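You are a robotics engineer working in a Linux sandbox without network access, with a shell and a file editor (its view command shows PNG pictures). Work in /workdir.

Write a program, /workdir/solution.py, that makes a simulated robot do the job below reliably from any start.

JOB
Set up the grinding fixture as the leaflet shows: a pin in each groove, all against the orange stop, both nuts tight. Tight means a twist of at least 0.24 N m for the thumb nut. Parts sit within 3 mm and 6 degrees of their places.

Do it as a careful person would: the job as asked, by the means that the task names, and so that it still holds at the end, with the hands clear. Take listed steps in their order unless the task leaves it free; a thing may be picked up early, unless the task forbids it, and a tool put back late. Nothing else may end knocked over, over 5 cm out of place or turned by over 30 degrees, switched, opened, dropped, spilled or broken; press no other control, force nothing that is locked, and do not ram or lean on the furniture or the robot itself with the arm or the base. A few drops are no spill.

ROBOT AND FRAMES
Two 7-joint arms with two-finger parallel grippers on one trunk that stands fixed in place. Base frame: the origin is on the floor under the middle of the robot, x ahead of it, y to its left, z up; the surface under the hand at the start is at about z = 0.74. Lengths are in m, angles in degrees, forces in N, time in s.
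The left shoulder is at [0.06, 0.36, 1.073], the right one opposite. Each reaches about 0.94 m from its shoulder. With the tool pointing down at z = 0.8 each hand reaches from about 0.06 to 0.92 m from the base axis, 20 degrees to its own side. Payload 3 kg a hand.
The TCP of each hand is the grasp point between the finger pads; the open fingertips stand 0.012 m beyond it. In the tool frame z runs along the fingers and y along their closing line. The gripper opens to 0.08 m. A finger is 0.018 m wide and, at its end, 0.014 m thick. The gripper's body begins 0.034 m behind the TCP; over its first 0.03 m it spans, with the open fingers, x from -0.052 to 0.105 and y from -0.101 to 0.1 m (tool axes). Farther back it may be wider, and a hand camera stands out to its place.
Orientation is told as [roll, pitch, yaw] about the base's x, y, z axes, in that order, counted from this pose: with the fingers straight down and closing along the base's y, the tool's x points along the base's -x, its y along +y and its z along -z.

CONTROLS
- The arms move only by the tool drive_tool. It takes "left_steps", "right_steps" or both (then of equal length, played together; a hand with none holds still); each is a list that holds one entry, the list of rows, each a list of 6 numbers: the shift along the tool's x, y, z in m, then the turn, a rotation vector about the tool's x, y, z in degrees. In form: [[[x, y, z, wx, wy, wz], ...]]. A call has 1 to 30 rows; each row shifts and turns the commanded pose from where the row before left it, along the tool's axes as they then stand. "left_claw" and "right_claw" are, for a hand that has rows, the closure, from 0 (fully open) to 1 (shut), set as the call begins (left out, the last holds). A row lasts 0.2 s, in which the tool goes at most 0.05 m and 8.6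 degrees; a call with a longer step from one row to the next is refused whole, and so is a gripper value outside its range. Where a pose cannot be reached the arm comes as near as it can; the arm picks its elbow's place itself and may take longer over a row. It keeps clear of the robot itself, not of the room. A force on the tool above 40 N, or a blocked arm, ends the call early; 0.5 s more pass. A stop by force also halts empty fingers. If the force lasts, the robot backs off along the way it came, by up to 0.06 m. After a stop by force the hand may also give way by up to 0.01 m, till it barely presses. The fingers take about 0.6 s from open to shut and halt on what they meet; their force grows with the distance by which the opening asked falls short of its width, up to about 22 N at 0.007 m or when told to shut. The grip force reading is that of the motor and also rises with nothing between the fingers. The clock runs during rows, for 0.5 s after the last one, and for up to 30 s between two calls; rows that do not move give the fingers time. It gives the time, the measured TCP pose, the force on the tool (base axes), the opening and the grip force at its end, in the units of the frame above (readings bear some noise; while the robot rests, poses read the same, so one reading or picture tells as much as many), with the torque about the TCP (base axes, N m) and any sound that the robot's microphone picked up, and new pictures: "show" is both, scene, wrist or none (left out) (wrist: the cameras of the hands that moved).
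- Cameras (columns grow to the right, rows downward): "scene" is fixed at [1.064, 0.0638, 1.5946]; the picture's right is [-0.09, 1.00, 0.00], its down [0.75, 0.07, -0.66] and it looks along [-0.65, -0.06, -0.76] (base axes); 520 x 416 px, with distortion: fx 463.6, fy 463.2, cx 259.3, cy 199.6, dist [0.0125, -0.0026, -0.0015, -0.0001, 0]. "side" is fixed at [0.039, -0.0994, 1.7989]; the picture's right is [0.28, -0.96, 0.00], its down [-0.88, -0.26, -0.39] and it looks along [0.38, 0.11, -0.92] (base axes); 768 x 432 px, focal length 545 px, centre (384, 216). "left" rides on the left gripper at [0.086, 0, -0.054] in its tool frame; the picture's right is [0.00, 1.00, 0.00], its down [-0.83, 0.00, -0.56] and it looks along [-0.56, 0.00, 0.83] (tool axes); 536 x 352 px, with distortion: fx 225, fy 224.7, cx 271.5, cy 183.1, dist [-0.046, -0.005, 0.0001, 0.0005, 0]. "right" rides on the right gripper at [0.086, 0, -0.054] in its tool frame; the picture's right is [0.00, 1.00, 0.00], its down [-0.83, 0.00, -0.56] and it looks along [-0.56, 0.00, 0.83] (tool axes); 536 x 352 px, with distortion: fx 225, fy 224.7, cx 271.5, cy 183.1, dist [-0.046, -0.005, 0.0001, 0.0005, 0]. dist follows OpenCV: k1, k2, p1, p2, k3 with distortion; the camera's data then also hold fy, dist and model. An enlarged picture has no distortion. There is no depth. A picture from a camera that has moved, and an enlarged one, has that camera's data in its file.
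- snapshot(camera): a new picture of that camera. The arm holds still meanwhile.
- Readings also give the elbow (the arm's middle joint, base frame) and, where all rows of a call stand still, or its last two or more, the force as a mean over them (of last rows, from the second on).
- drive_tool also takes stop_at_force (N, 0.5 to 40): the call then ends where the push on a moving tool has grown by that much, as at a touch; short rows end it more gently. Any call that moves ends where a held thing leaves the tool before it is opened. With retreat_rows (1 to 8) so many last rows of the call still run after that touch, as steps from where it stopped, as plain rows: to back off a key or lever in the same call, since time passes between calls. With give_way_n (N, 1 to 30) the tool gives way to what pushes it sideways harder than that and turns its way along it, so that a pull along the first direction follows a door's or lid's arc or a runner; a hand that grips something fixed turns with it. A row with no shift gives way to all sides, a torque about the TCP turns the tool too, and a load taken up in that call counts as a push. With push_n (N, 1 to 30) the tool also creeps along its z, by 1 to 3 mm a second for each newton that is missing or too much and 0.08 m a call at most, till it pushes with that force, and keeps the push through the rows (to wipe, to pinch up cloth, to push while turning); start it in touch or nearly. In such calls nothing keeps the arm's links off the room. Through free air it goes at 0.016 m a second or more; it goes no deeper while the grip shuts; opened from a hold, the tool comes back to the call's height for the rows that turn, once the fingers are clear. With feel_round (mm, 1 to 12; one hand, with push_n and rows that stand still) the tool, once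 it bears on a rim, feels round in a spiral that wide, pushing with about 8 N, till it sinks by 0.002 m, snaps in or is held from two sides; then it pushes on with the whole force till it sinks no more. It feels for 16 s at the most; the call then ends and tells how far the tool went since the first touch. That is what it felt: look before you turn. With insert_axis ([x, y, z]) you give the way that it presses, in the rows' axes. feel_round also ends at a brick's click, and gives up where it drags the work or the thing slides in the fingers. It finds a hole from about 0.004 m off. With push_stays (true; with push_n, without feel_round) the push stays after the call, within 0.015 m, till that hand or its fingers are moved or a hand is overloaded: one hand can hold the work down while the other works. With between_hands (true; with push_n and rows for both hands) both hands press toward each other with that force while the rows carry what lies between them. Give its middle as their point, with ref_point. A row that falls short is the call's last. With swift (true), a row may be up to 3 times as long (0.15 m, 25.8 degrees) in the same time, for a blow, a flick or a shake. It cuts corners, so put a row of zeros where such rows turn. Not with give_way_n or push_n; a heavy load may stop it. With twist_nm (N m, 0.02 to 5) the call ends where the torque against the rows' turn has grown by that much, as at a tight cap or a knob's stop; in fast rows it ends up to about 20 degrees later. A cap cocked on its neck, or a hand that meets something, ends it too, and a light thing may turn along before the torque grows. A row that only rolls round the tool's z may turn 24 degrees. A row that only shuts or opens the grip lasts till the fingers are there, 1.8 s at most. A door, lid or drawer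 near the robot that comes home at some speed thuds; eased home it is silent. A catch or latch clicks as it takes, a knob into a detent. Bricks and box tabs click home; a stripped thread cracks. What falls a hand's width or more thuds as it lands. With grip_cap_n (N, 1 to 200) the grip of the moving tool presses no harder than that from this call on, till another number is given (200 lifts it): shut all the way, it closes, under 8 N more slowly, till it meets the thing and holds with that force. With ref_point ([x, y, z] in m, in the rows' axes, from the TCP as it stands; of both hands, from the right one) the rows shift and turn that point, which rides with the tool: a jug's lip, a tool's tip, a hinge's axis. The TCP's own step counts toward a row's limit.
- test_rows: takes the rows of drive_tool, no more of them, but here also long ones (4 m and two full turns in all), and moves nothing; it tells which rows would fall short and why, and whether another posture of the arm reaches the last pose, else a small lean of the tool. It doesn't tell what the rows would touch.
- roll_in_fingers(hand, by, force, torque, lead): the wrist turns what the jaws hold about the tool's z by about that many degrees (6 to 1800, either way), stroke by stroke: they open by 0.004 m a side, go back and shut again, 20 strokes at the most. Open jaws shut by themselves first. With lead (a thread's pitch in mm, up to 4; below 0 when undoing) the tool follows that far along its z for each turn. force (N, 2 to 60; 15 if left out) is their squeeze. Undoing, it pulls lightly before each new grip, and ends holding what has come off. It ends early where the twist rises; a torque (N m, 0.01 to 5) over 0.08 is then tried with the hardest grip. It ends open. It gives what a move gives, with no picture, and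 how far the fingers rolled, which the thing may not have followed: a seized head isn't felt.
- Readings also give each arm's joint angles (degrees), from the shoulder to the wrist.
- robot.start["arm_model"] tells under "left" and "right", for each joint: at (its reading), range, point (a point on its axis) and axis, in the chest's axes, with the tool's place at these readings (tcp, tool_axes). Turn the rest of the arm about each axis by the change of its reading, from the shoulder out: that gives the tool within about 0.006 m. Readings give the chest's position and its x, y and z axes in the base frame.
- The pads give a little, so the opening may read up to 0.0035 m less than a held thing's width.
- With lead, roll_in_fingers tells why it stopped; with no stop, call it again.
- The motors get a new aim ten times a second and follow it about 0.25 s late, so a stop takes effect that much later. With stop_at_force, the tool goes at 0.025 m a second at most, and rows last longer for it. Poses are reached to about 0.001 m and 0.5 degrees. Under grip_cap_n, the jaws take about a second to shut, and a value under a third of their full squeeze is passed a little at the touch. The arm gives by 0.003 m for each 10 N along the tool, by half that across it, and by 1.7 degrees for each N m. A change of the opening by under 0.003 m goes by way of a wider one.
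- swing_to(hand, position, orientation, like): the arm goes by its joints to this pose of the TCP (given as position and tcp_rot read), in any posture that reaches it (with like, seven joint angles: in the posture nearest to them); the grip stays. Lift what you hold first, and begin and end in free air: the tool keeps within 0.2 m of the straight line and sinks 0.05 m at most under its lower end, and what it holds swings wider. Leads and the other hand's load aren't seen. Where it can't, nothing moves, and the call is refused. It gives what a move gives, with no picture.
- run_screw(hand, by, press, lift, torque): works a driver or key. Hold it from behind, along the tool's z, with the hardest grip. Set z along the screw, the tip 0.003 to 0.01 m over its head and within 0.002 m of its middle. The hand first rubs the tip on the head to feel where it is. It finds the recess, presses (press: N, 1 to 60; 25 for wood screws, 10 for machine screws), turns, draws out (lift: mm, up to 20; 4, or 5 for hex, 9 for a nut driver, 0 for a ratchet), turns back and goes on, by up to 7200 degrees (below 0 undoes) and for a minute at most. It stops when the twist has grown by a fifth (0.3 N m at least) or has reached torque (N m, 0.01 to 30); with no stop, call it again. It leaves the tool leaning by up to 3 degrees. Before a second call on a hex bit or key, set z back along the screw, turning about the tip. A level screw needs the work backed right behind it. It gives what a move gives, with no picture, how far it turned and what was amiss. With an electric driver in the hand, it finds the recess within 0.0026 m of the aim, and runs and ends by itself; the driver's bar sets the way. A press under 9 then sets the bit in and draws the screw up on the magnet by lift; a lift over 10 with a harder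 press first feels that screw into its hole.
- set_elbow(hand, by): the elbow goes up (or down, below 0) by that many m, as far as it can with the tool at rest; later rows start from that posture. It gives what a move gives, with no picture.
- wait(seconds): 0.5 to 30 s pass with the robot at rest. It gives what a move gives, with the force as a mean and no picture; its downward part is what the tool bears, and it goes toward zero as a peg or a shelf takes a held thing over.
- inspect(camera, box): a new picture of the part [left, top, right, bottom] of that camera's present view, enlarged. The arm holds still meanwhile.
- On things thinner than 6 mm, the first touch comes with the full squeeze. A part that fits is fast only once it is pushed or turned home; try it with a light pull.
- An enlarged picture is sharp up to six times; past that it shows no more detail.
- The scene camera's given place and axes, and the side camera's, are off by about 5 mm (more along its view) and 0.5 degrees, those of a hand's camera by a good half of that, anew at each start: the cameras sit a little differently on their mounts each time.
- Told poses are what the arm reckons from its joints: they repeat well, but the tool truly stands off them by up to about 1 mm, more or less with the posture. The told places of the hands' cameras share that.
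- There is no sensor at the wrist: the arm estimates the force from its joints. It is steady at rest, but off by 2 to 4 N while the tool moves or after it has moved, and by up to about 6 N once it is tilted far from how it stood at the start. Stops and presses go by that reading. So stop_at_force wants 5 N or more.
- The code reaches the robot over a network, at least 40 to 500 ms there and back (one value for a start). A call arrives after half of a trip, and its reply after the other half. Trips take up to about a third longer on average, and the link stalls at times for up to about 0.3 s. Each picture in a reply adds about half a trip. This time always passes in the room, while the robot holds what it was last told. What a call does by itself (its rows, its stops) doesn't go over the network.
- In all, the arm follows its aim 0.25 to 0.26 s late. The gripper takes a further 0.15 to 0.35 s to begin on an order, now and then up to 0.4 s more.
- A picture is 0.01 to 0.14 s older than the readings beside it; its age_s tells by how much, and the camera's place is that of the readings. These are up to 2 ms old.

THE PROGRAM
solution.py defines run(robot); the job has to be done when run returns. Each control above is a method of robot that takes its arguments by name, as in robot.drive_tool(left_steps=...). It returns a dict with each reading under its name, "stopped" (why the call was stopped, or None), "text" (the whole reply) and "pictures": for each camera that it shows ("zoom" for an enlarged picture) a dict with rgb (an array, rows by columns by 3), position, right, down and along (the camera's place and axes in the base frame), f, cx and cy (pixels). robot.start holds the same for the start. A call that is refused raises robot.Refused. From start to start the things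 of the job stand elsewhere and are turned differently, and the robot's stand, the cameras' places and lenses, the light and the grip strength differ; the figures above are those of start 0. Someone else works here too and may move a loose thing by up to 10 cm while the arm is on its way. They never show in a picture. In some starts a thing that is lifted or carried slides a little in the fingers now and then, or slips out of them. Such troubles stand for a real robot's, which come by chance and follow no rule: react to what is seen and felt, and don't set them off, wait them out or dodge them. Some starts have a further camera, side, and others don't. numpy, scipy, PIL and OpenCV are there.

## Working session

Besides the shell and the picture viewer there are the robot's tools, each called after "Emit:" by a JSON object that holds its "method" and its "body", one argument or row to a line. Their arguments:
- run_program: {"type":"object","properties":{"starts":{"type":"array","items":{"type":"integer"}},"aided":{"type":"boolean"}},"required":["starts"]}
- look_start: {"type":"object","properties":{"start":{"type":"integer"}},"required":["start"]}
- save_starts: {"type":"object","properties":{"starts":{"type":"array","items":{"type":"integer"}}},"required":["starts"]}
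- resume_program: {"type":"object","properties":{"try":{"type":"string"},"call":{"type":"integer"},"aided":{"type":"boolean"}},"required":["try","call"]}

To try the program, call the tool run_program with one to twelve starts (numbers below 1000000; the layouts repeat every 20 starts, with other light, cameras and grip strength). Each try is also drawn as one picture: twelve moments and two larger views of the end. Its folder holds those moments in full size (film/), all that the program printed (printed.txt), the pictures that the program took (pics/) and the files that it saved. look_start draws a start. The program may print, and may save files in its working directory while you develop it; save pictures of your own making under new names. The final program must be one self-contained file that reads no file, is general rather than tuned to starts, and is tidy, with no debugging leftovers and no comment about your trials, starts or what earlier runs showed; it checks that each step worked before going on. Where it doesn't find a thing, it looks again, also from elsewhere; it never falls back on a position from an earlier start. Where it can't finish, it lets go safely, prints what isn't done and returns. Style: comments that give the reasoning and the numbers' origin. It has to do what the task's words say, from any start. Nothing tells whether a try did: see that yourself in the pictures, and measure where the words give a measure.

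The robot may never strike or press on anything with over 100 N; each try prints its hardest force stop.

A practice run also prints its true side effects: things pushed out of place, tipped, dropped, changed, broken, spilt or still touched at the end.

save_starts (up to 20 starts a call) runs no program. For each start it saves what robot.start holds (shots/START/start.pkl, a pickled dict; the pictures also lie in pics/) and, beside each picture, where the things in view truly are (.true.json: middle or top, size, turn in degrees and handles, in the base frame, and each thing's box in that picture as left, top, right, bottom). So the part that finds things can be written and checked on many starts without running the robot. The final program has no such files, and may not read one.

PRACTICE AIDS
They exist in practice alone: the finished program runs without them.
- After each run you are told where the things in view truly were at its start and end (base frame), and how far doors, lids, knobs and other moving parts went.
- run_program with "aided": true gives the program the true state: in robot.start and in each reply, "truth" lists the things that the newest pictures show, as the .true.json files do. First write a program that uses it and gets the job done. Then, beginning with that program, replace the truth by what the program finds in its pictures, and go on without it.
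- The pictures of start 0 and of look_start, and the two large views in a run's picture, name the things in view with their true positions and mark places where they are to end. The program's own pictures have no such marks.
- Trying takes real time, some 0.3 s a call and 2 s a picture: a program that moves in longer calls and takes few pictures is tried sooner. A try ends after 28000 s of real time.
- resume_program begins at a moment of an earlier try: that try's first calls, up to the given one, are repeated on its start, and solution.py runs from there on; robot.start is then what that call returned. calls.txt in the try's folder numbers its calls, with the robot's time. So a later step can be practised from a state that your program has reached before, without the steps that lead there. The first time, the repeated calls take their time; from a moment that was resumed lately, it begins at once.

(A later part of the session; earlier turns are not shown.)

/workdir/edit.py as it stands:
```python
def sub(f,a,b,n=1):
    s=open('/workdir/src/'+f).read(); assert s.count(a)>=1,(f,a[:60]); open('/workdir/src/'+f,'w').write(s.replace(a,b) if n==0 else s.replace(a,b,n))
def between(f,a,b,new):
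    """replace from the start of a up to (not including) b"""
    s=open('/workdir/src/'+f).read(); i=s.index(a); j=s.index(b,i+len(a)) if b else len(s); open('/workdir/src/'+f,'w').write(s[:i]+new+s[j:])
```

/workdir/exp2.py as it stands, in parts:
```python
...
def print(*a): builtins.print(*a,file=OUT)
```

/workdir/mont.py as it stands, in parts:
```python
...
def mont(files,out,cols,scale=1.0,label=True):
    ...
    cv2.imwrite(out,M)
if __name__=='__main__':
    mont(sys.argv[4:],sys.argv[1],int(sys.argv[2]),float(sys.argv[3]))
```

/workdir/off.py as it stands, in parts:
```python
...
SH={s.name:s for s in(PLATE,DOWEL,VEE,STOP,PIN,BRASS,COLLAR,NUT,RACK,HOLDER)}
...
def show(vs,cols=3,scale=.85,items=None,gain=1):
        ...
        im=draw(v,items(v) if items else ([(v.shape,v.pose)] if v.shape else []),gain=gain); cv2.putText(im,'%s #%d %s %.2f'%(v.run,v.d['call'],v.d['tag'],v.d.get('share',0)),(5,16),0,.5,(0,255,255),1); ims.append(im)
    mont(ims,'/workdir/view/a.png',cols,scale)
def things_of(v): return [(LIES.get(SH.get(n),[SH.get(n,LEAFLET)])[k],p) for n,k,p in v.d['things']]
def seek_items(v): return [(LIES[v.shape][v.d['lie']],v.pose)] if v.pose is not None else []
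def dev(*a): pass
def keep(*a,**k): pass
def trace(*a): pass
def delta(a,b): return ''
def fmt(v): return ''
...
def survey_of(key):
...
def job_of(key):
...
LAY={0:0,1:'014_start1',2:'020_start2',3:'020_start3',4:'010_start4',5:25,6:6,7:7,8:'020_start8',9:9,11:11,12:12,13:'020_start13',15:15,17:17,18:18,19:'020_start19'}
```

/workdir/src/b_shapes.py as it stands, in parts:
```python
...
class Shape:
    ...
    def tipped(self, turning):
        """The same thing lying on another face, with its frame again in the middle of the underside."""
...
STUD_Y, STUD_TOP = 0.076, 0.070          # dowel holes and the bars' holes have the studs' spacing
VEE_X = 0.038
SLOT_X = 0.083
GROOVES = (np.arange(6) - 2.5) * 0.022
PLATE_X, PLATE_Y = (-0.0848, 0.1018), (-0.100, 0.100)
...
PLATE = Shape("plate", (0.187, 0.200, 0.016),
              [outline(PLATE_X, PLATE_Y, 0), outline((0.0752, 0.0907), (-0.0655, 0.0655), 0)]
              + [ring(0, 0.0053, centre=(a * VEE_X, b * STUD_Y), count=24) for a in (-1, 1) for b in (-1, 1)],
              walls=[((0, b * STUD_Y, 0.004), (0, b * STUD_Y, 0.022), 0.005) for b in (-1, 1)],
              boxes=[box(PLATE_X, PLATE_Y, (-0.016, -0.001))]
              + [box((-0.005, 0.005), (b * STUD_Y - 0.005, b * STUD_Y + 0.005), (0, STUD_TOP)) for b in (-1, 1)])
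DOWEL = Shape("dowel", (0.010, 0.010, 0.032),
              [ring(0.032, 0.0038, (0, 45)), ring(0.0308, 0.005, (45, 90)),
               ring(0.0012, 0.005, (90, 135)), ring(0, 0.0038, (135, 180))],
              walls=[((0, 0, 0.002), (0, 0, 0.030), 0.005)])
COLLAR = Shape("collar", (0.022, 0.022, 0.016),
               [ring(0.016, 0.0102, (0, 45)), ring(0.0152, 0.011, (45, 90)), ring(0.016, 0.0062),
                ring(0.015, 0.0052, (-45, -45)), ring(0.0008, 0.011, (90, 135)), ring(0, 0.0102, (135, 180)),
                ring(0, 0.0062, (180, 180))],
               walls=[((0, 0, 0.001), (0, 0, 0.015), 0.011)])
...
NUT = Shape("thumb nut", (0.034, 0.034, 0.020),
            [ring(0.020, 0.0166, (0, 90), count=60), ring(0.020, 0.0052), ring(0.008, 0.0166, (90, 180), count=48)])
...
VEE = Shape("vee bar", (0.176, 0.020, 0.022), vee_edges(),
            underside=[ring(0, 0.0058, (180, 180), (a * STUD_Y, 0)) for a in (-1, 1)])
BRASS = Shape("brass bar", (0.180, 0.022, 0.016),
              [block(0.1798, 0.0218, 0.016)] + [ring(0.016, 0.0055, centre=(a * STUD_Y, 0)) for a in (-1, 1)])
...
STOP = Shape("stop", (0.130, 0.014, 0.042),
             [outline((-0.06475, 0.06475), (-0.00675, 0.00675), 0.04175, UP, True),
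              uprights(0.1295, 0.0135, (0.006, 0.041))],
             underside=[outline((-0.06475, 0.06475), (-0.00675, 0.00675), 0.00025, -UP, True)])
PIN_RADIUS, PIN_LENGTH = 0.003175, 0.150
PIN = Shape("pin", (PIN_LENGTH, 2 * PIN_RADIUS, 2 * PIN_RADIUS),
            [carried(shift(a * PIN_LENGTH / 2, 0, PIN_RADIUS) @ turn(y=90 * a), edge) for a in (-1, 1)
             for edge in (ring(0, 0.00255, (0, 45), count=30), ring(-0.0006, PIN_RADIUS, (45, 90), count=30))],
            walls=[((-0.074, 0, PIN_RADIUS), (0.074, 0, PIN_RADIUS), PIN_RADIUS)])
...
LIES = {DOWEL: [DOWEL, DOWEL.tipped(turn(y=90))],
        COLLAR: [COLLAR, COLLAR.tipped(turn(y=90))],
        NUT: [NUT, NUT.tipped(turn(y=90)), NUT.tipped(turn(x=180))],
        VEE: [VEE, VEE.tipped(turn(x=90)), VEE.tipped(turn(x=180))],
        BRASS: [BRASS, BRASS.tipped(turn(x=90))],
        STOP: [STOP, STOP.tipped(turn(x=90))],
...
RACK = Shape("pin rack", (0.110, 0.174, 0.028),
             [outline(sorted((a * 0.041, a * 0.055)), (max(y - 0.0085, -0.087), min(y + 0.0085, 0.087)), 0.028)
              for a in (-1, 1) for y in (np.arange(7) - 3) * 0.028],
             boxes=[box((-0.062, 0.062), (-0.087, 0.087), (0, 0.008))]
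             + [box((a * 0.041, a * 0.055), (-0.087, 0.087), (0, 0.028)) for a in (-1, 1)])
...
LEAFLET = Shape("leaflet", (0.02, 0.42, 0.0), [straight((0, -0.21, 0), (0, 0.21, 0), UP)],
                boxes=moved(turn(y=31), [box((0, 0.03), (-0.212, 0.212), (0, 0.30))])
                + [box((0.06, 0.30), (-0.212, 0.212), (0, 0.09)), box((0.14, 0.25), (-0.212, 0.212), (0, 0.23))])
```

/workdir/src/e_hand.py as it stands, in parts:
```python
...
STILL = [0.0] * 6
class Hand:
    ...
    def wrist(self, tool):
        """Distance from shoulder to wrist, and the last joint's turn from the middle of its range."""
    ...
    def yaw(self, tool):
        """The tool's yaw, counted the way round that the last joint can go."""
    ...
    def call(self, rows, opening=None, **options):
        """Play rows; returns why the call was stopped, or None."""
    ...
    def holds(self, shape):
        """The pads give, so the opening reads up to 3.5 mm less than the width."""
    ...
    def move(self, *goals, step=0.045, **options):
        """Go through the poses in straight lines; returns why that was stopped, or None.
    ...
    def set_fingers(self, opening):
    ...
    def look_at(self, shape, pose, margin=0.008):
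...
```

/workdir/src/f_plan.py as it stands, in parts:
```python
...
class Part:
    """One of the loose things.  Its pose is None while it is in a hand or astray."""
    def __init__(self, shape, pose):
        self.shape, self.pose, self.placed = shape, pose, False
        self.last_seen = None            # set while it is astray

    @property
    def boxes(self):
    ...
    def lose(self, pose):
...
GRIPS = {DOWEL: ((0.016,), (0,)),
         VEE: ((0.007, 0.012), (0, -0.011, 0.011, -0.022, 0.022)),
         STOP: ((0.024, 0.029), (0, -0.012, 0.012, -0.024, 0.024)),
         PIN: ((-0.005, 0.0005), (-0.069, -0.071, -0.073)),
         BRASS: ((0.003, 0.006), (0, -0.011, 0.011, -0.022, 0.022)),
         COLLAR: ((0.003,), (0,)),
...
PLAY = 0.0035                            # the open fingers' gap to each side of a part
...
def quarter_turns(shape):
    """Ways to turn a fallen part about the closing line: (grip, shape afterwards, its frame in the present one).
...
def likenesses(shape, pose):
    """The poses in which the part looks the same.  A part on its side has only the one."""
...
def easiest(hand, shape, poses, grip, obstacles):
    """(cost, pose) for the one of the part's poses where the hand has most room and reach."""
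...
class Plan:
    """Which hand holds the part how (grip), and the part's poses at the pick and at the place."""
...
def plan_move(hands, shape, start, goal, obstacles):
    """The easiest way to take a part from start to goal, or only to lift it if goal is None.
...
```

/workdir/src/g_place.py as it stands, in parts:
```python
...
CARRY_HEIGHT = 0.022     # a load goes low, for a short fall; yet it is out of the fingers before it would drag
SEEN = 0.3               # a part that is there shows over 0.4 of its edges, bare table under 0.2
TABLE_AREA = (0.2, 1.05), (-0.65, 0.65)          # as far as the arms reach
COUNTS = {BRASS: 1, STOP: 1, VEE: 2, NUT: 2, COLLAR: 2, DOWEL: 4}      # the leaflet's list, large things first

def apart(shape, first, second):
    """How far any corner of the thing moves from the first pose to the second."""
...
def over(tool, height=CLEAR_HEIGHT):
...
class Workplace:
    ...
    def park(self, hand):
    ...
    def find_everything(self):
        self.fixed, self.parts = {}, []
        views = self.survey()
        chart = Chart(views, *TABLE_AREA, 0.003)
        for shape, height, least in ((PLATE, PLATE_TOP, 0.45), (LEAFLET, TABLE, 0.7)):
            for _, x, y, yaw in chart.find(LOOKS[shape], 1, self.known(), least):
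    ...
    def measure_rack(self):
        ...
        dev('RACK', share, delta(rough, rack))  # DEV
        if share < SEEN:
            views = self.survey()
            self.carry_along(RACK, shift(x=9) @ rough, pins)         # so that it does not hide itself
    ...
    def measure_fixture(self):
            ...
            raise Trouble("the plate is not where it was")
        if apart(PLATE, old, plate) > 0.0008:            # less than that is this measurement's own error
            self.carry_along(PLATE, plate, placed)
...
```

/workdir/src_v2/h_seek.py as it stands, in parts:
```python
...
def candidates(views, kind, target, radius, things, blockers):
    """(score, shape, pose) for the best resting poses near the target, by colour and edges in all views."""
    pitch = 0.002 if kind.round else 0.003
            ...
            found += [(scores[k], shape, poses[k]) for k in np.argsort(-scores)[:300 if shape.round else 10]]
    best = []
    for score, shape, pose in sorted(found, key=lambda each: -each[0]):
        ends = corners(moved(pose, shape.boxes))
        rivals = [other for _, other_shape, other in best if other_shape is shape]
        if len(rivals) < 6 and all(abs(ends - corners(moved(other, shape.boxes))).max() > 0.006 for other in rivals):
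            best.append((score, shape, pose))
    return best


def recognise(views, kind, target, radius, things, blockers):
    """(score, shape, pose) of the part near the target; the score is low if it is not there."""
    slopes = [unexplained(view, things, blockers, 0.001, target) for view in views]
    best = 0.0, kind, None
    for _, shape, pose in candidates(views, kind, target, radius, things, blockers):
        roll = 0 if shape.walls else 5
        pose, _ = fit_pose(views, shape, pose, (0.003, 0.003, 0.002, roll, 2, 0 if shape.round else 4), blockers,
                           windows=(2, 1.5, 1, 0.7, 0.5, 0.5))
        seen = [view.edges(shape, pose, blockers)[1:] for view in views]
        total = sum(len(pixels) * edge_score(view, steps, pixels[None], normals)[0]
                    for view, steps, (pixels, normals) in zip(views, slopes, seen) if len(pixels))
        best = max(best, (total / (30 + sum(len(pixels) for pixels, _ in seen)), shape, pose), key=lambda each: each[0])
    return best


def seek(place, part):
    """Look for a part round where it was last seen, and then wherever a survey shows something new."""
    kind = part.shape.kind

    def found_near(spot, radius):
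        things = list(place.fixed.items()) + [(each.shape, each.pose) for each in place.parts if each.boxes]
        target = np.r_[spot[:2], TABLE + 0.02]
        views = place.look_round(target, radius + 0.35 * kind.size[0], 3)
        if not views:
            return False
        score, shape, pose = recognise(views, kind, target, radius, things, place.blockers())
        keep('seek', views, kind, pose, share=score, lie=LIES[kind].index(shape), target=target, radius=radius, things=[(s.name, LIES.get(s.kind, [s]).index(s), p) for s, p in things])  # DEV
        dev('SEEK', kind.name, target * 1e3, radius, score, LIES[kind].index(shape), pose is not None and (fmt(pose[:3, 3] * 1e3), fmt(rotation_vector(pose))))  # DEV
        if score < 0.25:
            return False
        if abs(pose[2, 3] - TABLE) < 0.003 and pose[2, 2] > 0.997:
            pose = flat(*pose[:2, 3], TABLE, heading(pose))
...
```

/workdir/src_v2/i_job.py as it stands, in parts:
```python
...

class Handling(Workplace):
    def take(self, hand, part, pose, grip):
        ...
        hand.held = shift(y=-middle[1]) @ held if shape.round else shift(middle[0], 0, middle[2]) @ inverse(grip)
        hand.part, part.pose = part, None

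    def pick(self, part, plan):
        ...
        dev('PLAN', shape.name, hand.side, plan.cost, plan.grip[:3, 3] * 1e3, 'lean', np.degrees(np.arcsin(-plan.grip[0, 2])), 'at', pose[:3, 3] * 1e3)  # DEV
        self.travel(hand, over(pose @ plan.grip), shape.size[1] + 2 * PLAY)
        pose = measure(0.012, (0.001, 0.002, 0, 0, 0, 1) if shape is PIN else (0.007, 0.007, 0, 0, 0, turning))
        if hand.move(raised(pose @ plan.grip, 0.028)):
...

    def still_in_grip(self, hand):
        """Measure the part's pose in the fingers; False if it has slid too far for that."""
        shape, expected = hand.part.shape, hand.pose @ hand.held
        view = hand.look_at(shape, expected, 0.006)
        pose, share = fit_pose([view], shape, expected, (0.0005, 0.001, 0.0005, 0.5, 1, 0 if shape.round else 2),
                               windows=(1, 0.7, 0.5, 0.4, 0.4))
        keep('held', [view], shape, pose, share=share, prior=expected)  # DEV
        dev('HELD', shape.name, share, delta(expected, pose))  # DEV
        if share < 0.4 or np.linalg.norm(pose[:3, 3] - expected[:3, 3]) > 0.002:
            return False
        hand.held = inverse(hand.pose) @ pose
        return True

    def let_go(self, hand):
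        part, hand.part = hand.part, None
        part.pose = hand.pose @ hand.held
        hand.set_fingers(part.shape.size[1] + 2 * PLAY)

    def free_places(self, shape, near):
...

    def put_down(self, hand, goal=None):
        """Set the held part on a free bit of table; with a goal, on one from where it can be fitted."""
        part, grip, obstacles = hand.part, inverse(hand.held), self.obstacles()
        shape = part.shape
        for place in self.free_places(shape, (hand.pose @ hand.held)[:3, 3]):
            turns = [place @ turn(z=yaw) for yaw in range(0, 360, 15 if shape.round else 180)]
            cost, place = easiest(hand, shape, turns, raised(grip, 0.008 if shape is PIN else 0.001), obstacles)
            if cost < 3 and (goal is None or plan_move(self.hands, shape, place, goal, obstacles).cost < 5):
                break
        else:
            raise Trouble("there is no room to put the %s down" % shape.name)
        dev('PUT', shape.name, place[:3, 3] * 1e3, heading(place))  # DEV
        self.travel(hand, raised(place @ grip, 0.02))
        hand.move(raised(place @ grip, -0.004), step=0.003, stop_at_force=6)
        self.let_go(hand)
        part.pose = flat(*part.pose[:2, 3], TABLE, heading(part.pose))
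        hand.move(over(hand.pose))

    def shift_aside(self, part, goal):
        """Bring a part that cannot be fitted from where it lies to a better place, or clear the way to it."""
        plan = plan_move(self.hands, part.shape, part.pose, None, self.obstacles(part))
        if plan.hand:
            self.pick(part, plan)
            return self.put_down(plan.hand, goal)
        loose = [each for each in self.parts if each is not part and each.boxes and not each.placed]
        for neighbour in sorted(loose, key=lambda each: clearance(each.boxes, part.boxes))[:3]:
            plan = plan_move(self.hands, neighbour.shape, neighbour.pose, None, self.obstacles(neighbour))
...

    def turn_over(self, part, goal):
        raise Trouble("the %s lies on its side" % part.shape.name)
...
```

```bash
cd /workdir && python3 - <<'E'
from edit import *
sub('g_place.py','def apart(shape','def displacement(shape'); sub('g_place.py','if apart(PLATE','if displacement(PLATE')
sub('f_plan.py','''        self.last_seen = None            # set while it is astray
''','''        self.last_seen = None            # set while it is astray
        self.hand, self.grip = None, None                # how it was held last
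''')
sub('h_seek.py','"""(score, shape, pose) for the best resting poses','"""(shape, pose) for the best resting poses')
between('h_seek.py','    best = []\n    for score, shape, pose in sorted(found',None,'''    best = []
    for _, shape, pose in sorted(found, key=lambda each: -each[0]):
        rivals = [other for other_shape, other in best if other_shape is shape]
        if len(rivals) < 6 and all(displacement(shape, pose, other) > 0.008 for other in rivals):
            best.append((shape, pose))
    return best


def recognise(views, kind, target, radius, things, blockers, seats):
    """(score, shape, pose) of what looks most like the part near the target, best first.

    seats are poses in which the part is in its place or partly so.  An edge that shows speaks for a
    pose, and one that is missing against it.
    """
    slopes = [unexplained(view, things, blockers, 0.001, target) for view in views]
    seats = [(kind, seat) for seat in seats if np.linalg.norm(seat[:2, 3] - target[:2]) < radius]
    found = []
    for shape, pose in candidates(views, kind, target, radius, things, blockers) + seats:
        roll = 0 if shape.walls and not shape.round else 5
        pose, _ = fit_pose(views, shape, pose, (0.003, 0.003, 0.002, roll, 3, 0 if shape.round else 4), blockers,
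                           windows=(3, 2, 1.5, 1, 0.7, 0.5, 0.5))
        seen = [view.edges(shape, pose, blockers)[1:] for view in views]
        count = sum(len(pixels) for pixels, _ in seen)
        total = sum(len(pixels) * edge_score(view, steps, pixels[None], normals)[0]
                    for view, steps, (pixels, normals) in zip(views, slopes, seen) if len(pixels))
        found.append((total - 0.3 * (count + 30), total / (count + 30), shape, pose))
    return [each[1:] for each in sorted(found, key=lambda each: -each[0])]


def seek(place, part, seats=()):
    """Look for a part round where it was last seen, and then wherever a survey shows something new."""
    kind = part.shape.kind
    things = list(place.fixed.items()) + [(each.shape, each.pose) for each in place.parts if each.boxes]

    def look(target, radius):
        views = place.look_round(target, radius + 0.45 * kind.size.max(), 3)
        found = recognise(views, kind, target, radius, things, place.blockers(), seats) if views else []
        keep('seek', views, kind, found[0][2] if found else None, share=found[0][0] if found else 0, lie=LIES[kind].index(found[0][1]) if found else 0, target=target, radius=radius, seats=seats, things=[(s.name, s.upright, p) for s, p in things])  # DEV
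        dev('SEEK', kind.name, target * 1e3, radius, *[(round(float(s), 2), LIES[kind].index(k), fmt(np.round(p[:3, 3] * 1e3))) for s, k, p in found[:3]])  # DEV
        return found

    def found_near(spot):
        """A wide look gives suspects, and a close look at each decides."""
        tried = []
        for score, shape, pose in look(np.r_[spot[:2], TABLE + 0.02], 0.115):
            middle = apply(pose, (0, 0, shape.size[2] / 2))
            if score < 0.18 or len(tried) == 3 or any(np.linalg.norm(middle - each) < 0.02 for each in tried):
                continue
            tried.append(middle)
            for score, shape, pose in look(middle, 0.02 if kind.round else 0.04)[:1]:
                if score > 0.35:
                    on_table = abs(pose[2, 3] - TABLE) < 0.003 and pose[2, 2] > 0.997
                    part.shape, part.pose = shape, flat(*pose[:2, 3], TABLE, heading(pose)) if on_table else pose
                    place.clutter = [each for each in place.clutter if clearance([each], part.boxes) > 0.002]
                    return True
        return False

    if found_near(part.last_seen):
        return
    place.map_clutter(Chart(place.survey(), *TABLE_AREA, 0.003))
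    new = [middle[:3, 3] for middle, half in place.clutter if half[:2].max() < 0.5 * kind.size.max() + 0.02]
    new += [place.fixed[shape][:3, 3] for shape in (PLATE, RACK)]
    if not any(found_near(spot) for spot in sorted(new, key=lambda spot: np.linalg.norm(spot - part.last_seen))[:6]):
        raise Trouble("the %s is nowhere to be seen" % kind.name)
''')
# ---- handling
between('i_job.py','SEEN = 0.3','class Handling','''def ends_show(view, shape, pose):
    """A bar that was shifted along its length still fits most of its edges, but leaves one end bare."""
    ends = view.project(apply(pose, [(a * (shape.size[0] / 2 - 0.004), 0, shape.size[2]) for a in (-1, 1)]))
    return not (view.inside(ends) & (sample(colour_classes(view), ends[None])[0, :, BARE] > 0.8)).any()


''')
sub('i_job.py','''        hand.part, part.pose = part, None
''','''        hand.part, part.pose, part.hand, part.grip = part, None, hand, grip
''')
sub('i_job.py','''            if share < SEEN:
                part.lose(pose)''','''            if share < SEEN or (shape in (VEE, BRASS, STOP) and not ends_show(views[-1], shape, fitted)):
                part.lose(pose)''')
sub('i_job.py','''        self.travel(hand, over(pose @ plan.grip), shape.size[1] + 2 * PLAY)
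''','''        self.travel(hand, over(pose @ plan.grip, corners(part.boxes)[:, 2].max() + 0.01), shape.size[1] + 2 * PLAY)
''')
between('i_job.py','    def still_in_grip','    def let_go','''    def still_in_grip(self, hand):
        """Measure the part's pose in the fingers, where it may have slid down or tilted; False if too far."""
        shape, expected = hand.part.shape, hand.pose @ hand.held
        view = hand.look_at(shape, expected, 0.012)
        slid, _ = max((search_pose(view, shape, raised(hand.pose @ turn(y=tilt) @ hand.held, -0.006), (0, 0, 0.006, 0, 0, 0))
                       for tilt in ((0,) if shape.round else np.arange(-8, 8.1, 0.5))), key=lambda each: each[1])
        spread = (0.0005, 0.001, 0.0005, 0.5, 1, 0 if shape.round else 2)
        fits = [fit_pose([view], shape, start, spread, windows=(1, 0.7, 0.5, 0.4, 0.4)) for start in (expected, slid)]
        pose, share = fits[int(fits[1][1] > fits[0][1] + 0.05)]
        keep('held', [view], shape, pose, share=share, prior=expected)  # DEV
        dev('HELD', shape.name, fits[0][1], fits[1][1], delta(expected, pose))  # DEV
        if share < 0.4:
            return False
        hand.held = inverse(hand.pose) @ pose
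        change = hand.held @ hand.part.grip
        return np.linalg.norm(change[:3, 3]) < 0.008 and np.linalg.norm(rotation_vector(change)) < 4

''')
between('i_job.py','    def put_down','    def shift_aside','''    def put_down(self, hand, goal=None):
        """Set the held part on a free bit of table; with a goal, on one from where it can be fitted."""
        part, grip, obstacles = hand.part, inverse(hand.held), self.obstacles()
        shape = part.shape
        # Fingertips that reach under the part meet the table first.
        grip = raised(grip, max(0, 0.0005 - corners(hand_boxes(grip, 0)[:6])[:, 2].min()))
        options = []
        for place in itertools.islice(self.free_places(shape, (hand.pose @ hand.held)[:3, 3]), 300):
            turns = [place @ turn(z=yaw) for yaw in range(0, 360, 15 if shape.round else 180)]
            cost, place = easiest(hand, shape, turns, grip, obstacles)
            if goal is not None and cost < np.inf:
                cost += plan_move(self.hands, shape, place, goal, obstacles).cost / 2
            options.append((cost + len(options) / 20, place))
            if min(cost for cost, _ in options) < 2 + len(options) / 20:
                break
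        cost, place = min(options, key=lambda option: option[0], default=(np.inf, None))
        if cost == np.inf:
            raise Trouble("there is no room to put the %s down" % shape.name)
        dev('PUT', shape.name, cost, len(options), place[:3, 3] * 1e3, heading(place))  # DEV
        self.travel(hand, raised(place @ grip, CARRY_HEIGHT))
        hand.move(raised(place @ grip, -0.002), step=0.002, stop_at_force=6)
        self.let_go(hand)
        part.pose = flat(*part.pose[:2, 3], TABLE, heading(part.pose))
        hand.move(over(hand.pose, corners(part.boxes)[:, 2].max() + 0.01))

''')
between('i_job.py','    def turn_over',None,'''    def turn_over(self, part):
        """Give a fallen part a quarter turn toward the right way up."""
        if part.shape.size[2] > 0.1 and abs(part.shape.upright[1, 2]) > 0.5:
            # A bar on its end has to be taken by the faces that are to be its sides.
            part.shape = part.shape.kind.tipped(turn(z=90) @ turn(*rotation_vector(part.shape.upright)))
            part.pose = part.pose @ turn(z=-90)
        shape, obstacles, options = part.shape, self.obstacles(part), []
        for rank, (grip, after, frame) in enumerate(quarter_turns(shape)):
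            for hand in self.hands:
                cost, pose = easiest(hand, shape, likenesses(shape, part.pose), grip, obstacles)
                options.append((cost + rank / 10, Plan(cost, hand, grip, pose), after, frame))
        cost, plan, after, frame = min(options, key=lambda option: option[0])
        if cost == np.inf or part.pose[2, 2] < 0.997:
            return self.shift_aside(part)
        self.pick(part, plan)
        part.shape, plan.hand.held = after, plan.hand.held @ frame
        self.put_down(plan.hand)


# ---------------------------------------------------------------------------------------------
# The job
# ---------------------------------------------------------------------------------------------

HOLE_DEPTH = 0.012                               # of the dowel holes and of the slot
PIN_BED = 0.0179                                 # height of a pin's underside in its grooves
BRASS_BED = PIN_BED + 2 * PIN_RADIUS
COLLAR_BED = BRASS_BED + BRASS.size[2]
NUT_BED = COLLAR_BED + COLLAR.size[2]
PIN_SHORT = 0.022        # a pin is laid this far short of the stop, so that the fingers miss the other pins
THREAD = 0.0015                                  # pitch of the M10 studs
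STROKE = 280                                     # the turn that the wrist makes at one grip
NUT_OPENING = 0.046
MOVES, SETBACKS = 12, 25                         # allowed for one part, and for the whole job


class Spot:
    """A place in the fixture: its pose in the plate's frame, and how high above that a part first engages."""

    def __init__(self, kind, pose, entry):
        self.kind, self.pose, self.entry = kind, pose, entry
        self.part, self.moves = None, 0

    @property
    def filled(self):
        return self.part is not None and self.part.placed


def leaflet_order():
    sides = (-STUD_Y, STUD_Y)
    return [Spot(DOWEL, flat(x, y, -HOLE_DEPTH), HOLE_DEPTH) for x in (VEE_X, -VEE_X) for y in sides] \\
        + [Spot(VEE, flat(x, 0, 0, 90), DOWEL.size[2] - HOLE_DEPTH) for x in (VEE_X, -VEE_X)] \\
        + [Spot(STOP, flat(SLOT_X, 0, -HOLE_DEPTH, 90), HOLE_DEPTH)] \\
        + [Spot(PIN, flat(SLOT_X - STOP.size[1] / 2 - PIN_LENGTH / 2, y, PIN_BED), 0.003) for y in GROOVES] \\
        + [Spot(BRASS, flat(0, 0, BRASS_BED, 90), STUD_TOP - BRASS_BED)] \\
        + [Spot(COLLAR, flat(0, y, COLLAR_BED), STUD_TOP - COLLAR_BED) for y in sides] \\
        + [Spot(NUT, flat(0, y, NUT_BED), STUD_TOP - NUT_BED) for y in sides]


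def deviation(part, goal):
    """How far the ends of the part's axis are from their places, along each of the goal's axes."""
    length, _, height = part.shape.size
    ends = np.array([(0, 0, 0), (0, 0, height)] if part.shape.round else [(-length / 2, 0, 0), (length / 2, 0, 0)])
    return min((abs(apply(inverse(goal) @ part.pose @ turn(z=yaw), ends) - ends).max(0) for yaw in (0, 180)),
               key=np.linalg.norm)


class Job(Handling):
    def __init__(self, robot):
        super().__init__(robot)
        self.spots = leaflet_order()
        # Both nuts are made snug before either is made tight, so that the brass bar stays level.
        self.tightening = list(itertools.product((False, True), reversed(self.spots_for(NUT))))
        self.upset = self.rack_measured = self.pins_checked = False

    def spots_for(self, kind):
        return [spot for spot in self.spots if spot.kind is kind]

    def goal(self, spot):
        return self.fixed[PLATE] @ spot.pose

    def lay(self, spot):
        """Where the part is let go of."""
        return self.goal(spot) @ shift(x=-PIN_SHORT if spot.kind is PIN else 0)

    def insert(self, hand, goal, entry):
        """Lower the held part into the goal; entry is how high above that it first engages."""
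        shape = hand.part.shape
        seat = goal @ inverse(hand.held)
        for height in (0.007, 0.002):    # the second step takes up what the first one missed
            hand.move(raised(seat, entry + height))
        dev('ABOVE', delta(raised(goal, entry + height), hand.pose @ hand.held))  # DEV
        # A nut only slides on as far as the first turn of the thread.
        allowed = entry - 0.0028 if shape is NUT else 0.0015

        def seated():
            dev('SEAT', shape.name, delta(goal, hand.pose @ hand.held))  # DEV
            return hand.pose[2, 3] - seat[2, 3] < allowed

        if shape is PIN:
            hand.move(seat, step=0.002, stop_at_force=8)
            return seated()
        for force in (8, 18):
            hand.move(raised(seat, -0.004), step=0.002, stop_at_force=force)
            if seated():
                return True
        hand.call([STILL] * 3, push_n=15, feel_round=2, insert_axis=(-UP @ hand.pose[:3, :3]).tolist())
        if not seated() and hand.pose[2, 3] - seat[2, 3] < entry - 0.003:
            hand.move(raised(shift(*(hand.pose - seat)[:2, 3]) @ seat, -0.004), step=0.002, stop_at_force=12)
        return seated()

    def confirm(self, hand, part, goal):
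        """Look whether the part, let go of, lies in the goal."""
        shape = part.shape
        hand.move(over(hand.pose))
        view = hand.look_at(shape, goal)
        part.pose, share = fit_pose([view], shape, goal, (0.001, 0.001, 0.001, 1, 1, 0 if shape.round else 2),
                                    self.blockers(part))
        keep('check', [view], shape, part.pose, share=share, prior=goal)  # DEV
        dev('CHECK', shape.name, share, delta(goal, part.pose))  # DEV
        if share < SEEN or deviation(part, goal).max() > 0.0025:
            part.lose(goal)
            raise Trouble("the %s is not in its place" % shape.name)
        part.placed = True

    def choose_part(self, spot):
        """Of the loose parts of the spot's kind, the one that is easiest to bring there."""
        lay = self.lay(spot)
        loose = [part for part in self.parts if part.shape.kind is spot.kind
                 and not any(other.part is part for other in self.spots)]
        if not loose:                    # the survey missed it, so it has to be sought
            loose = [Part(spot.kind, None)]
            loose[0].lose(lay)
            self.parts += loose
        return min(loose, key=lambda part: 200 if part.pose is None or part.shape is not spot.kind else
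                   min(99, plan_move(self.hands, part.shape, part.pose, lay, self.obstacles(part)).cost)
                   + np.linalg.norm(part.pose[:3, 3] - lay[:3, 3]))

    def advance(self, spot):
        """Make one move toward having the spot filled."""
        part, lay = spot.part, self.lay(spot)
        if part.shape is not spot.kind:
            return self.turn_over(part)
        if part.hand and self.finish_in_place(spot):
            return None
        plan = plan_move(self.hands, spot.kind, part.pose, lay, self.obstacles(part))
        if plan.hand is None or part.pose[2, 2] < 0.997:
            return self.shift_aside(part, lay)
        hand = plan.hand
        self.pick(part, plan)
        self.travel(hand, raised(plan.place @ inverse(hand.held), spot.entry + CARRY_HEIGHT))
        for _ in range(2):
            if not self.still_in_grip(hand):
                break
            if self.insert(hand, plan.place, spot.entry):
                self.let_go(hand)
                if spot.kind is NUT:
                    return self.run_down(part, plan.place)
                if spot.kind is PIN:
                    return self.push_home(spot)
                return self.confirm(hand, part, plan.place)
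            hand.move(raised(plan.place @ inverse(hand.held), spot.entry + 0.014), step=0.01)
        self.put_down(hand, lay)
        raise Trouble("the %s did not go in as it was held" % spot.kind.name)

    def finish_in_place(self, spot):
        """A part that was lost from sight may be in its place after all; returns whether it was."""
        part, goal = spot.part, self.goal(spot)
        along, across, height = deviation(part, goal)
        if spot.kind is NUT and max(along, across) < 0.002 and height < spot.entry:
            self.travel(part.hand, raised(self.nut_tool(part), 0.03), NUT_OPENING)
            self.run_down(part, goal)
        elif spot.kind is PIN and max(across, height) < 0.002 and along < 0.04:
            self.push_home(spot, afresh=True)
        else:
            part.placed = max(along, across, height) < 0.002
        return part.placed

    # -- pins -----------------------------------------------------------------------------------

    def gap(self, pin):
        """Between the pin's tip and the stop."""
        stop = self.spots_for(STOP)[0].part
        return abs(apply(inverse(stop.pose) @ pin.pose, (0, 0, PIN_RADIUS))[1]) - (PIN_LENGTH + STOP.size[1]) / 2

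    def push_home(self, spot, afresh=False):
        """Push a laid pin along its grooves with the shut fingers till it touches the stop.

        The way is measured rather than felt: the least force that the arm feels would tilt the stop.
        """
        pin, hand, goal, gap = spot.part, spot.part.hand, self.goal(spot), self.gap(spot.part)
        tool = pin.grip if afresh else inverse(goal) @ hand.pose
        pads = apply(tool, surface(finger_boxes(0)[::3], 0.001))
        front = pads[abs(pads[:, 2] - PIN_RADIUS) < 0.0026, 0].max()
        end = (inverse(goal) @ pin.pose)[0, 3] - PIN_LENGTH / 2
        behind, home = (goal @ shift(x=end - front + way) @ tool for way in (-0.006, gap + 0.0005))
        if afresh:
            self.travel(hand, over(behind), 0)
        if hand.move(behind, step=0.01, stop_at_force=10):
            pin.lose(goal)
            raise Trouble("the fingers met something behind the pin")
        hand.set_fingers(0)
        hand.move(home, step=0.004, stop_at_force=8)
        dev('PUSH', gap * 1e3, delta(home, hand.pose))  # DEV
        hand.move(shift(*-0.006 * goal[:3, 0]) @ hand.pose)
        self.confirm(hand, pin, goal)

    def check_pins(self):
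        """Measure all gaps anew and close what is open, since the stop has play in its slot."""
        stop, spots = self.spots_for(STOP)[0].part, self.spots_for(PIN)
        for last in (False, False, True):
            views = self.look_round(apply(self.fixed[PLATE], (0.01, 0, PIN_BED)), 0.09, 3)
            stop.pose, share = fit_pose(views, STOP, stop.pose, (0.001, 0.001, 0.0003, 3, 0.3, 0.5), self.blockers(stop))
            keep('pins', views, STOP, stop.pose, share=share, pins=[s.part.pose for s in spots], plate_pose=self.fixed[PLATE])  # DEV
            dev('STOP', share, delta(self.goal(self.spots_for(STOP)[0]), stop.pose))  # DEV
            for spot in spots:
                others = self.blockers(spot.part)
                spot.part.pose, share = max((fit_pose(views, PIN, self.goal(spot) @ shift(x=x), (0.002, 0.0003, 0.0003, 0, 0, 0), others)
                                             for x in np.arange(-0.012, 0.002, 0.0015)), key=lambda fit: fit[1])
                dev('GAP', share, self.gap(spot.part) * 1e3, delta(self.goal(spot), spot.part.pose))  # DEV
            short = [spot for spot in spots if self.gap(spot.part) > (0.002 if last else 0.0008)]
            if not short:
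                return
            if last:
                raise Trouble("a pin does not stay against the stop")
            for spot in short:
                self.push_home(spot, afresh=True)

    # -- nuts -----------------------------------------------------------------------------------

    def nut_tool(self, nut):
        """The tool round the nut, wound back to 140 degrees before the middle of the wrist's range."""
        position = apply(nut.pose, (0, 0, GRIPS[NUT][0][0] + 0.012))
        return tool_pose(position, nut.hand.wrist(tool_pose(position, 0))[2] - nut.hand.sign * 45 + 140)

    def stroke(self, nut, angle, pace, twist=None):
        """Grip the nut anew and turn it clockwise, by pace degrees a row; returns whether the twist ended that."""
        hand = nut.hand
        if hand.opening < NUT_OPENING - 0.002:
            hand.set_fingers(NUT_OPENING)
        hand.move(self.nut_tool(nut))
        hand.set_fingers(0)
        if not hand.holds(NUT):
            hand.set_fingers(NUT_OPENING)
            nut.lose(nut.pose)
            raise Trouble("the thumb nut is not between the fingers")
        count = int(np.ceil(angle / pace))
        before = hand.yaw(hand.pose)  # DEV
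        stopped = hand.call([[0, 0, THREAD * angle / 360 / count, 0, 0, angle / count]] * count + [STILL] * 2,
                            **({"twist_nm": twist} if twist else {}))
        dev('TURN', angle, before - hand.yaw(hand.pose), hand.reading[hand.side + '_moment'], hand.reading[hand.side + '_finger_force'], bool(stopped))  # DEV
        return "torque" in (stopped or "")

    def run_down(self, nut, seat):
        """Screw the nut down to its collar, but no farther: tightened alone it would tip the brass bar."""
        hand, gap = nut.hand, nut.pose[2, 3] - seat[2, 3]
        nut.pose = raised(seat, gap)
        for _ in range(3):
            strokes = int(np.ceil((gap - 0.0004) / THREAD * 360 / STROKE))
            for _ in range(strokes):
                self.stroke(nut, (gap - 0.0004) / THREAD * 360 / strokes, 20)
                nut.pose = raised(nut.pose, -(gap - 0.0004) / strokes)
            hand.set_fingers(0.07)
            hand.move(raised(hand.pose, 0.02))
            view = hand.look_at(NUT, nut.pose, 0.014)
            pose, _ = search_pose(view, NUT, raised(seat, 0.005), (0, 0, 0.008, 0, 0, 0), pitch=0.0005)
            pose, share = fit_pose([view], NUT, pose, (0.0002, 0.0002, 0.001, 0, 0, 0))
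            keep('nut', [view], NUT, pose, share=share, prior=seat)  # DEV
            dev('NUT', share, delta(seat, nut.pose), delta(seat, pose))  # DEV
            gap = pose[2, 3] - seat[2, 3]
            nut.pose = raised(seat, gap)
            if share < SEEN:
                break
            if gap < 0.0016:
                nut.pose, nut.placed = seat, True
                return
        nut.lose(seat)
        raise Trouble("the thumb nut does not run down")

    def tighten(self, nut, fully):
        """Turn the nut till the twist rises; if fully, first as far as the pads can take it.

        The pads slip at 0.3 to 0.4 N m, which is over the 0.24 N m asked for and does the thread no harm.
        """
        hand = nut.hand
        self.travel(hand, raised(self.nut_tool(nut), 0.03), NUT_OPENING)
        for _ in range(4):
            if fully:
                self.stroke(nut, 100, 5)
            tight = self.stroke(nut, 60 if fully else STROKE / 2, 5, 0.28)
            if tight:
                break
        hand.set_fingers(NUT_OPENING)
        hand.move(over(hand.pose))
        if fully and not tight:
            raise Trouble("a thumb nut does not come tight")

    # -- the whole ------------------------------------------------------------------------------

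    def recover(self):
        """After a setback: empty the hands, and find out where the fixture and all parts are now."""
        for hand in self.hands:
            if hand.part:
                self.put_down(hand)
        self.rack_measured = self.pins_checked = False
        self.measure_fixture()
        for spot in self.spots:
            if spot.part and spot.part.pose is None:
                seats = [raised(self.goal(spot), height) for height in np.arange(0, spot.entry, 0.003)]
                seek(self, spot.part, seats + [self.lay(spot)])
        self.upset = False

    def step(self):
        """Do what is next, going by how things stand."""
        spot = next((spot for spot in self.spots if not spot.filled), None)
        if self.table is None:
            self.find_everything()
            self.upset = False
        elif self.upset:
            self.recover()
        elif spot and spot.kind is PIN and not self.rack_measured:
            self.measure_rack()
            self.rack_measured = True
        elif (not spot or spot.kind in (BRASS, COLLAR, NUT)) and not self.pins_checked:
            self.check_pins()
            self.pins_checked = True
        elif spot:
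            spot.part, spot.moves = spot.part or self.choose_part(spot), spot.moves + 1
            area = moved(self.fixed[PLATE], [box(PLATE_X, PLATE_Y, (0, STUD_TOP))])
            strays = [part for part in self.parts
                      if not part.placed and part is not spot.part and clearance(part.boxes, area) < -0.002]
            if spot.part.pose is None:
                self.recover()
            elif strays:
                self.shift_aside(strays[0])
            else:
                self.advance(spot)
        else:
            fully, spot = self.tightening[0]
            dev('TIGHTEN at call', DEV_CALLS[0])  # DEV
            self.tighten(spot.part, fully)
            self.tightening.pop(0)

    def work(self):
        setbacks = 0
        while self.tightening and setbacks < SETBACKS and max(spot.moves for spot in self.spots) <= MOVES:
            try:
                self.step()
            except (Trouble, self.robot.Refused) as trouble:
                print("Setback: %s." % trouble)
                dev('TROUBLE', trouble)  # DEV
                setbacks, self.upset = setbacks + 1, True

    def withdraw(self):
        """Leave nothing in the hands, and take them away from the table."""
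        for hand in sorted(self.hands, key=lambda each: each.part is None):
            try:
                if hand.part:
                    self.put_down(hand)
                self.park(hand)
            except (Trouble, self.robot.Refused) as trouble:
                print("Could not withdraw the %s hand: %s." % (hand.side, trouble))


def run(robot):
    job = Job(robot)
    job.work()
    job.withdraw()
    missing = [spot.kind.name for spot in job.spots if not spot.filled]
    if missing:
        print("Not done: these are not fitted: %s." % ", ".join(missing))
    print("Not done: the nuts are not tight." if job.tightening else "The fixture is set up.")
''')
sub('i_job.py','def shift_aside(self, part, goal):','def shift_aside(self, part, goal=None):')
sub('g_place.py','        self.fixed, self.parts = {}, []\n        views = self.survey()\n','        views = self.survey()\n        self.fixed, self.parts = {}, []\n')
E
python3 - <<'E'
s=open('/workdir/off.py').read()
s=s.replace("def things_of(v): return [(LIES.get(SH.get(n),[SH.get(n,LEAFLET)])[k],p) for n,k,p in v.d['things']]",
"""def things_of(v):
    out=[]
    for n,k,p in v.d['things']:
        S=SH.get(n,LEAFLET)
        out.append((LIES.get(S,[S])[k] if isinstance(k,int) else S if np.allclose(k,np.eye(4)) else S.tipped(turn(*rotation_vector(k))),p))
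    return out""")
s=s.replace("def dev(*a): pass","LOG=[]\ndef dev(*a): LOG.append(a)")
open('/workdir/off.py','w').write(s)
E
python3 build.py && cat > t13.py <<'E'
from off import *
import time
jobs={}
for n,key in LAY.items():
    LOG.clear(); j=job_of(key)
    E=[(a[1],round(float(a[2]),2),round(a[3],2)) for a in LOG if a[0]=='EDGES']
    cnt={S.name[:3]:sum(p.shape is S for p in j.parts) for S in COUNTS}
    out=[]
    for spot in j.spots:
        spot.part=p=j.choose_part(spot)
        if p.pose is None: out.append('miss'); continue
        plan=plan_move(j.hands,spot.kind,p.pose,j.lay(spot),j.obstacles(p))
        if plan.cost>4: out.append('%s %.0f%s'%(spot.kind.name,plan.cost,'' if plan.hand else '/%.0f'%plan_move(j.hands,spot.kind,p.pose,None,j.obstacles(p)).cost))
        p.pose=j.goal(spot); p.placed=True
    print(n,len(j.parts),'rack',[e[1:] for e in E if e[0]=='pin rack'],'minedge',min(e[2] for e in E if e[0] in('vee bar','stop','brass bar') and e[1]>.6),out,flush=True)
E
python3 t13.py
```

```text
1940 lines
0 18 rack [(0.78, 0.78), (0.63, 0.17)] minedge 0.62 []
1 18 rack [(0.77, 0.73), (0.53, 0.14), (0.45, 0.31)] minedge 0.59 []
2 18 rack [(0.75, 0.73)] minedge 0.65 ['stop 5']
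3 18 rack [(0.64, 0.79), (0.64, 0.22)] minedge 0.65 []
4 18 rack [(0.77, 0.84), (0.55, 0.19)] minedge 0.64 []
5 18 rack [(0.76, 0.79)] minedge 0.69 []
6 18 rack [(0.64, 0.44)] minedge 0.61 ['dowel 7', 'dowel 8', 'stop inf/0', 'pin 5', 'pin 6', 'pin 5']
7 18 rack [(0.65, 0.51)] minedge 0.54 ['dowel 6', 'dowel 8', 'vee bar 7', 'stop inf/0']
8 18 rack [(0.76, 0.76), (0.52, 0.2)] minedge 0.65 ['thumb nut inf/inf']
9 18 rack [(0.72, 0.8)] minedge 0.67 ['brass bar 13']
11 18 rack [(0.65, 0.76)] minedge 0.71 ['dowel 5', 'dowel inf/0', 'stop 6', 'pin 7', 'pin inf/2']
12 18 rack [(0.71, 0.74), (0.5, 0.18)] minedge 0.59 []
13 18 rack [(0.64, 0.19), (0.63, 0.47)] minedge 0.59 ['vee bar inf/inf']
15 18 rack [(0.79, 0.75), (0.51, 0.21)] minedge 0.68 []
17 18 rack [(0.77, 0.73), (0.64, 0.17)] minedge 0.59 ['vee bar inf/12']
18 18 rack [(0.71, 0.75)] minedge 0.67 ['dowel 5']
19 18 rack [(0.8, 0.83), (0.53, 0.2)] minedge 0.65 []
```

```bash
cd /workdir && cat > t14.py <<'E'
from off import *
import sys
def chart_img(j,V):
    ch=Chart(V,(0.2,1.0),(-0.6,0.6),0.0025)
    pts=np.dstack([ch.xy,np.full(ch.xy.shape[:2],TABLE+0.01)]); tot=0;W=0
    for v in V:
        local=apply(inverse(v.camera),pts); px=v.project(pts); shown=v.inside(px)&(local[...,2]>0.02)&(local[...,1]<0.23*local[...,2]); w=(shown*(np.linalg.norm(local,axis=2)/.3)**-8)[...,None]
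        tot=tot+sample(v.rgb,px)*w; W=W+w
    im=(tot/(W+1e-12))[...,::-1].astype(np.uint8).copy()
    for boxes,c in((j.known(),(0,255,255)),(j.clutter,(0,0,255))):
        for b in boxes:
            h=(corners([b])[:,:2]-ch.xy[0,0])/ch.cell; cv2.polylines(im,[cv2.convexHull(np.rint(h[:,::-1]).astype(np.int32))],True,c,1)
    return im[::-1,::-1].copy()
if __name__=='__main__':
    ims=[]
    for n in map(int,sys.argv[1:]):
        j=job_of(LAY[n]); im=chart_img(j,survey_of(LAY[n])[0]); cv2.putText(im,'%d %s'%(n,np.round(j.fixed[PLATE][:2,3],2)),(5,300),0,.6,(255,255,255),2); ims.append(im)
    mont(ims,'view/a.png',2,1)
E
python3 t14.py 8 17 9 11 6 7
```

```text
(no output)
```

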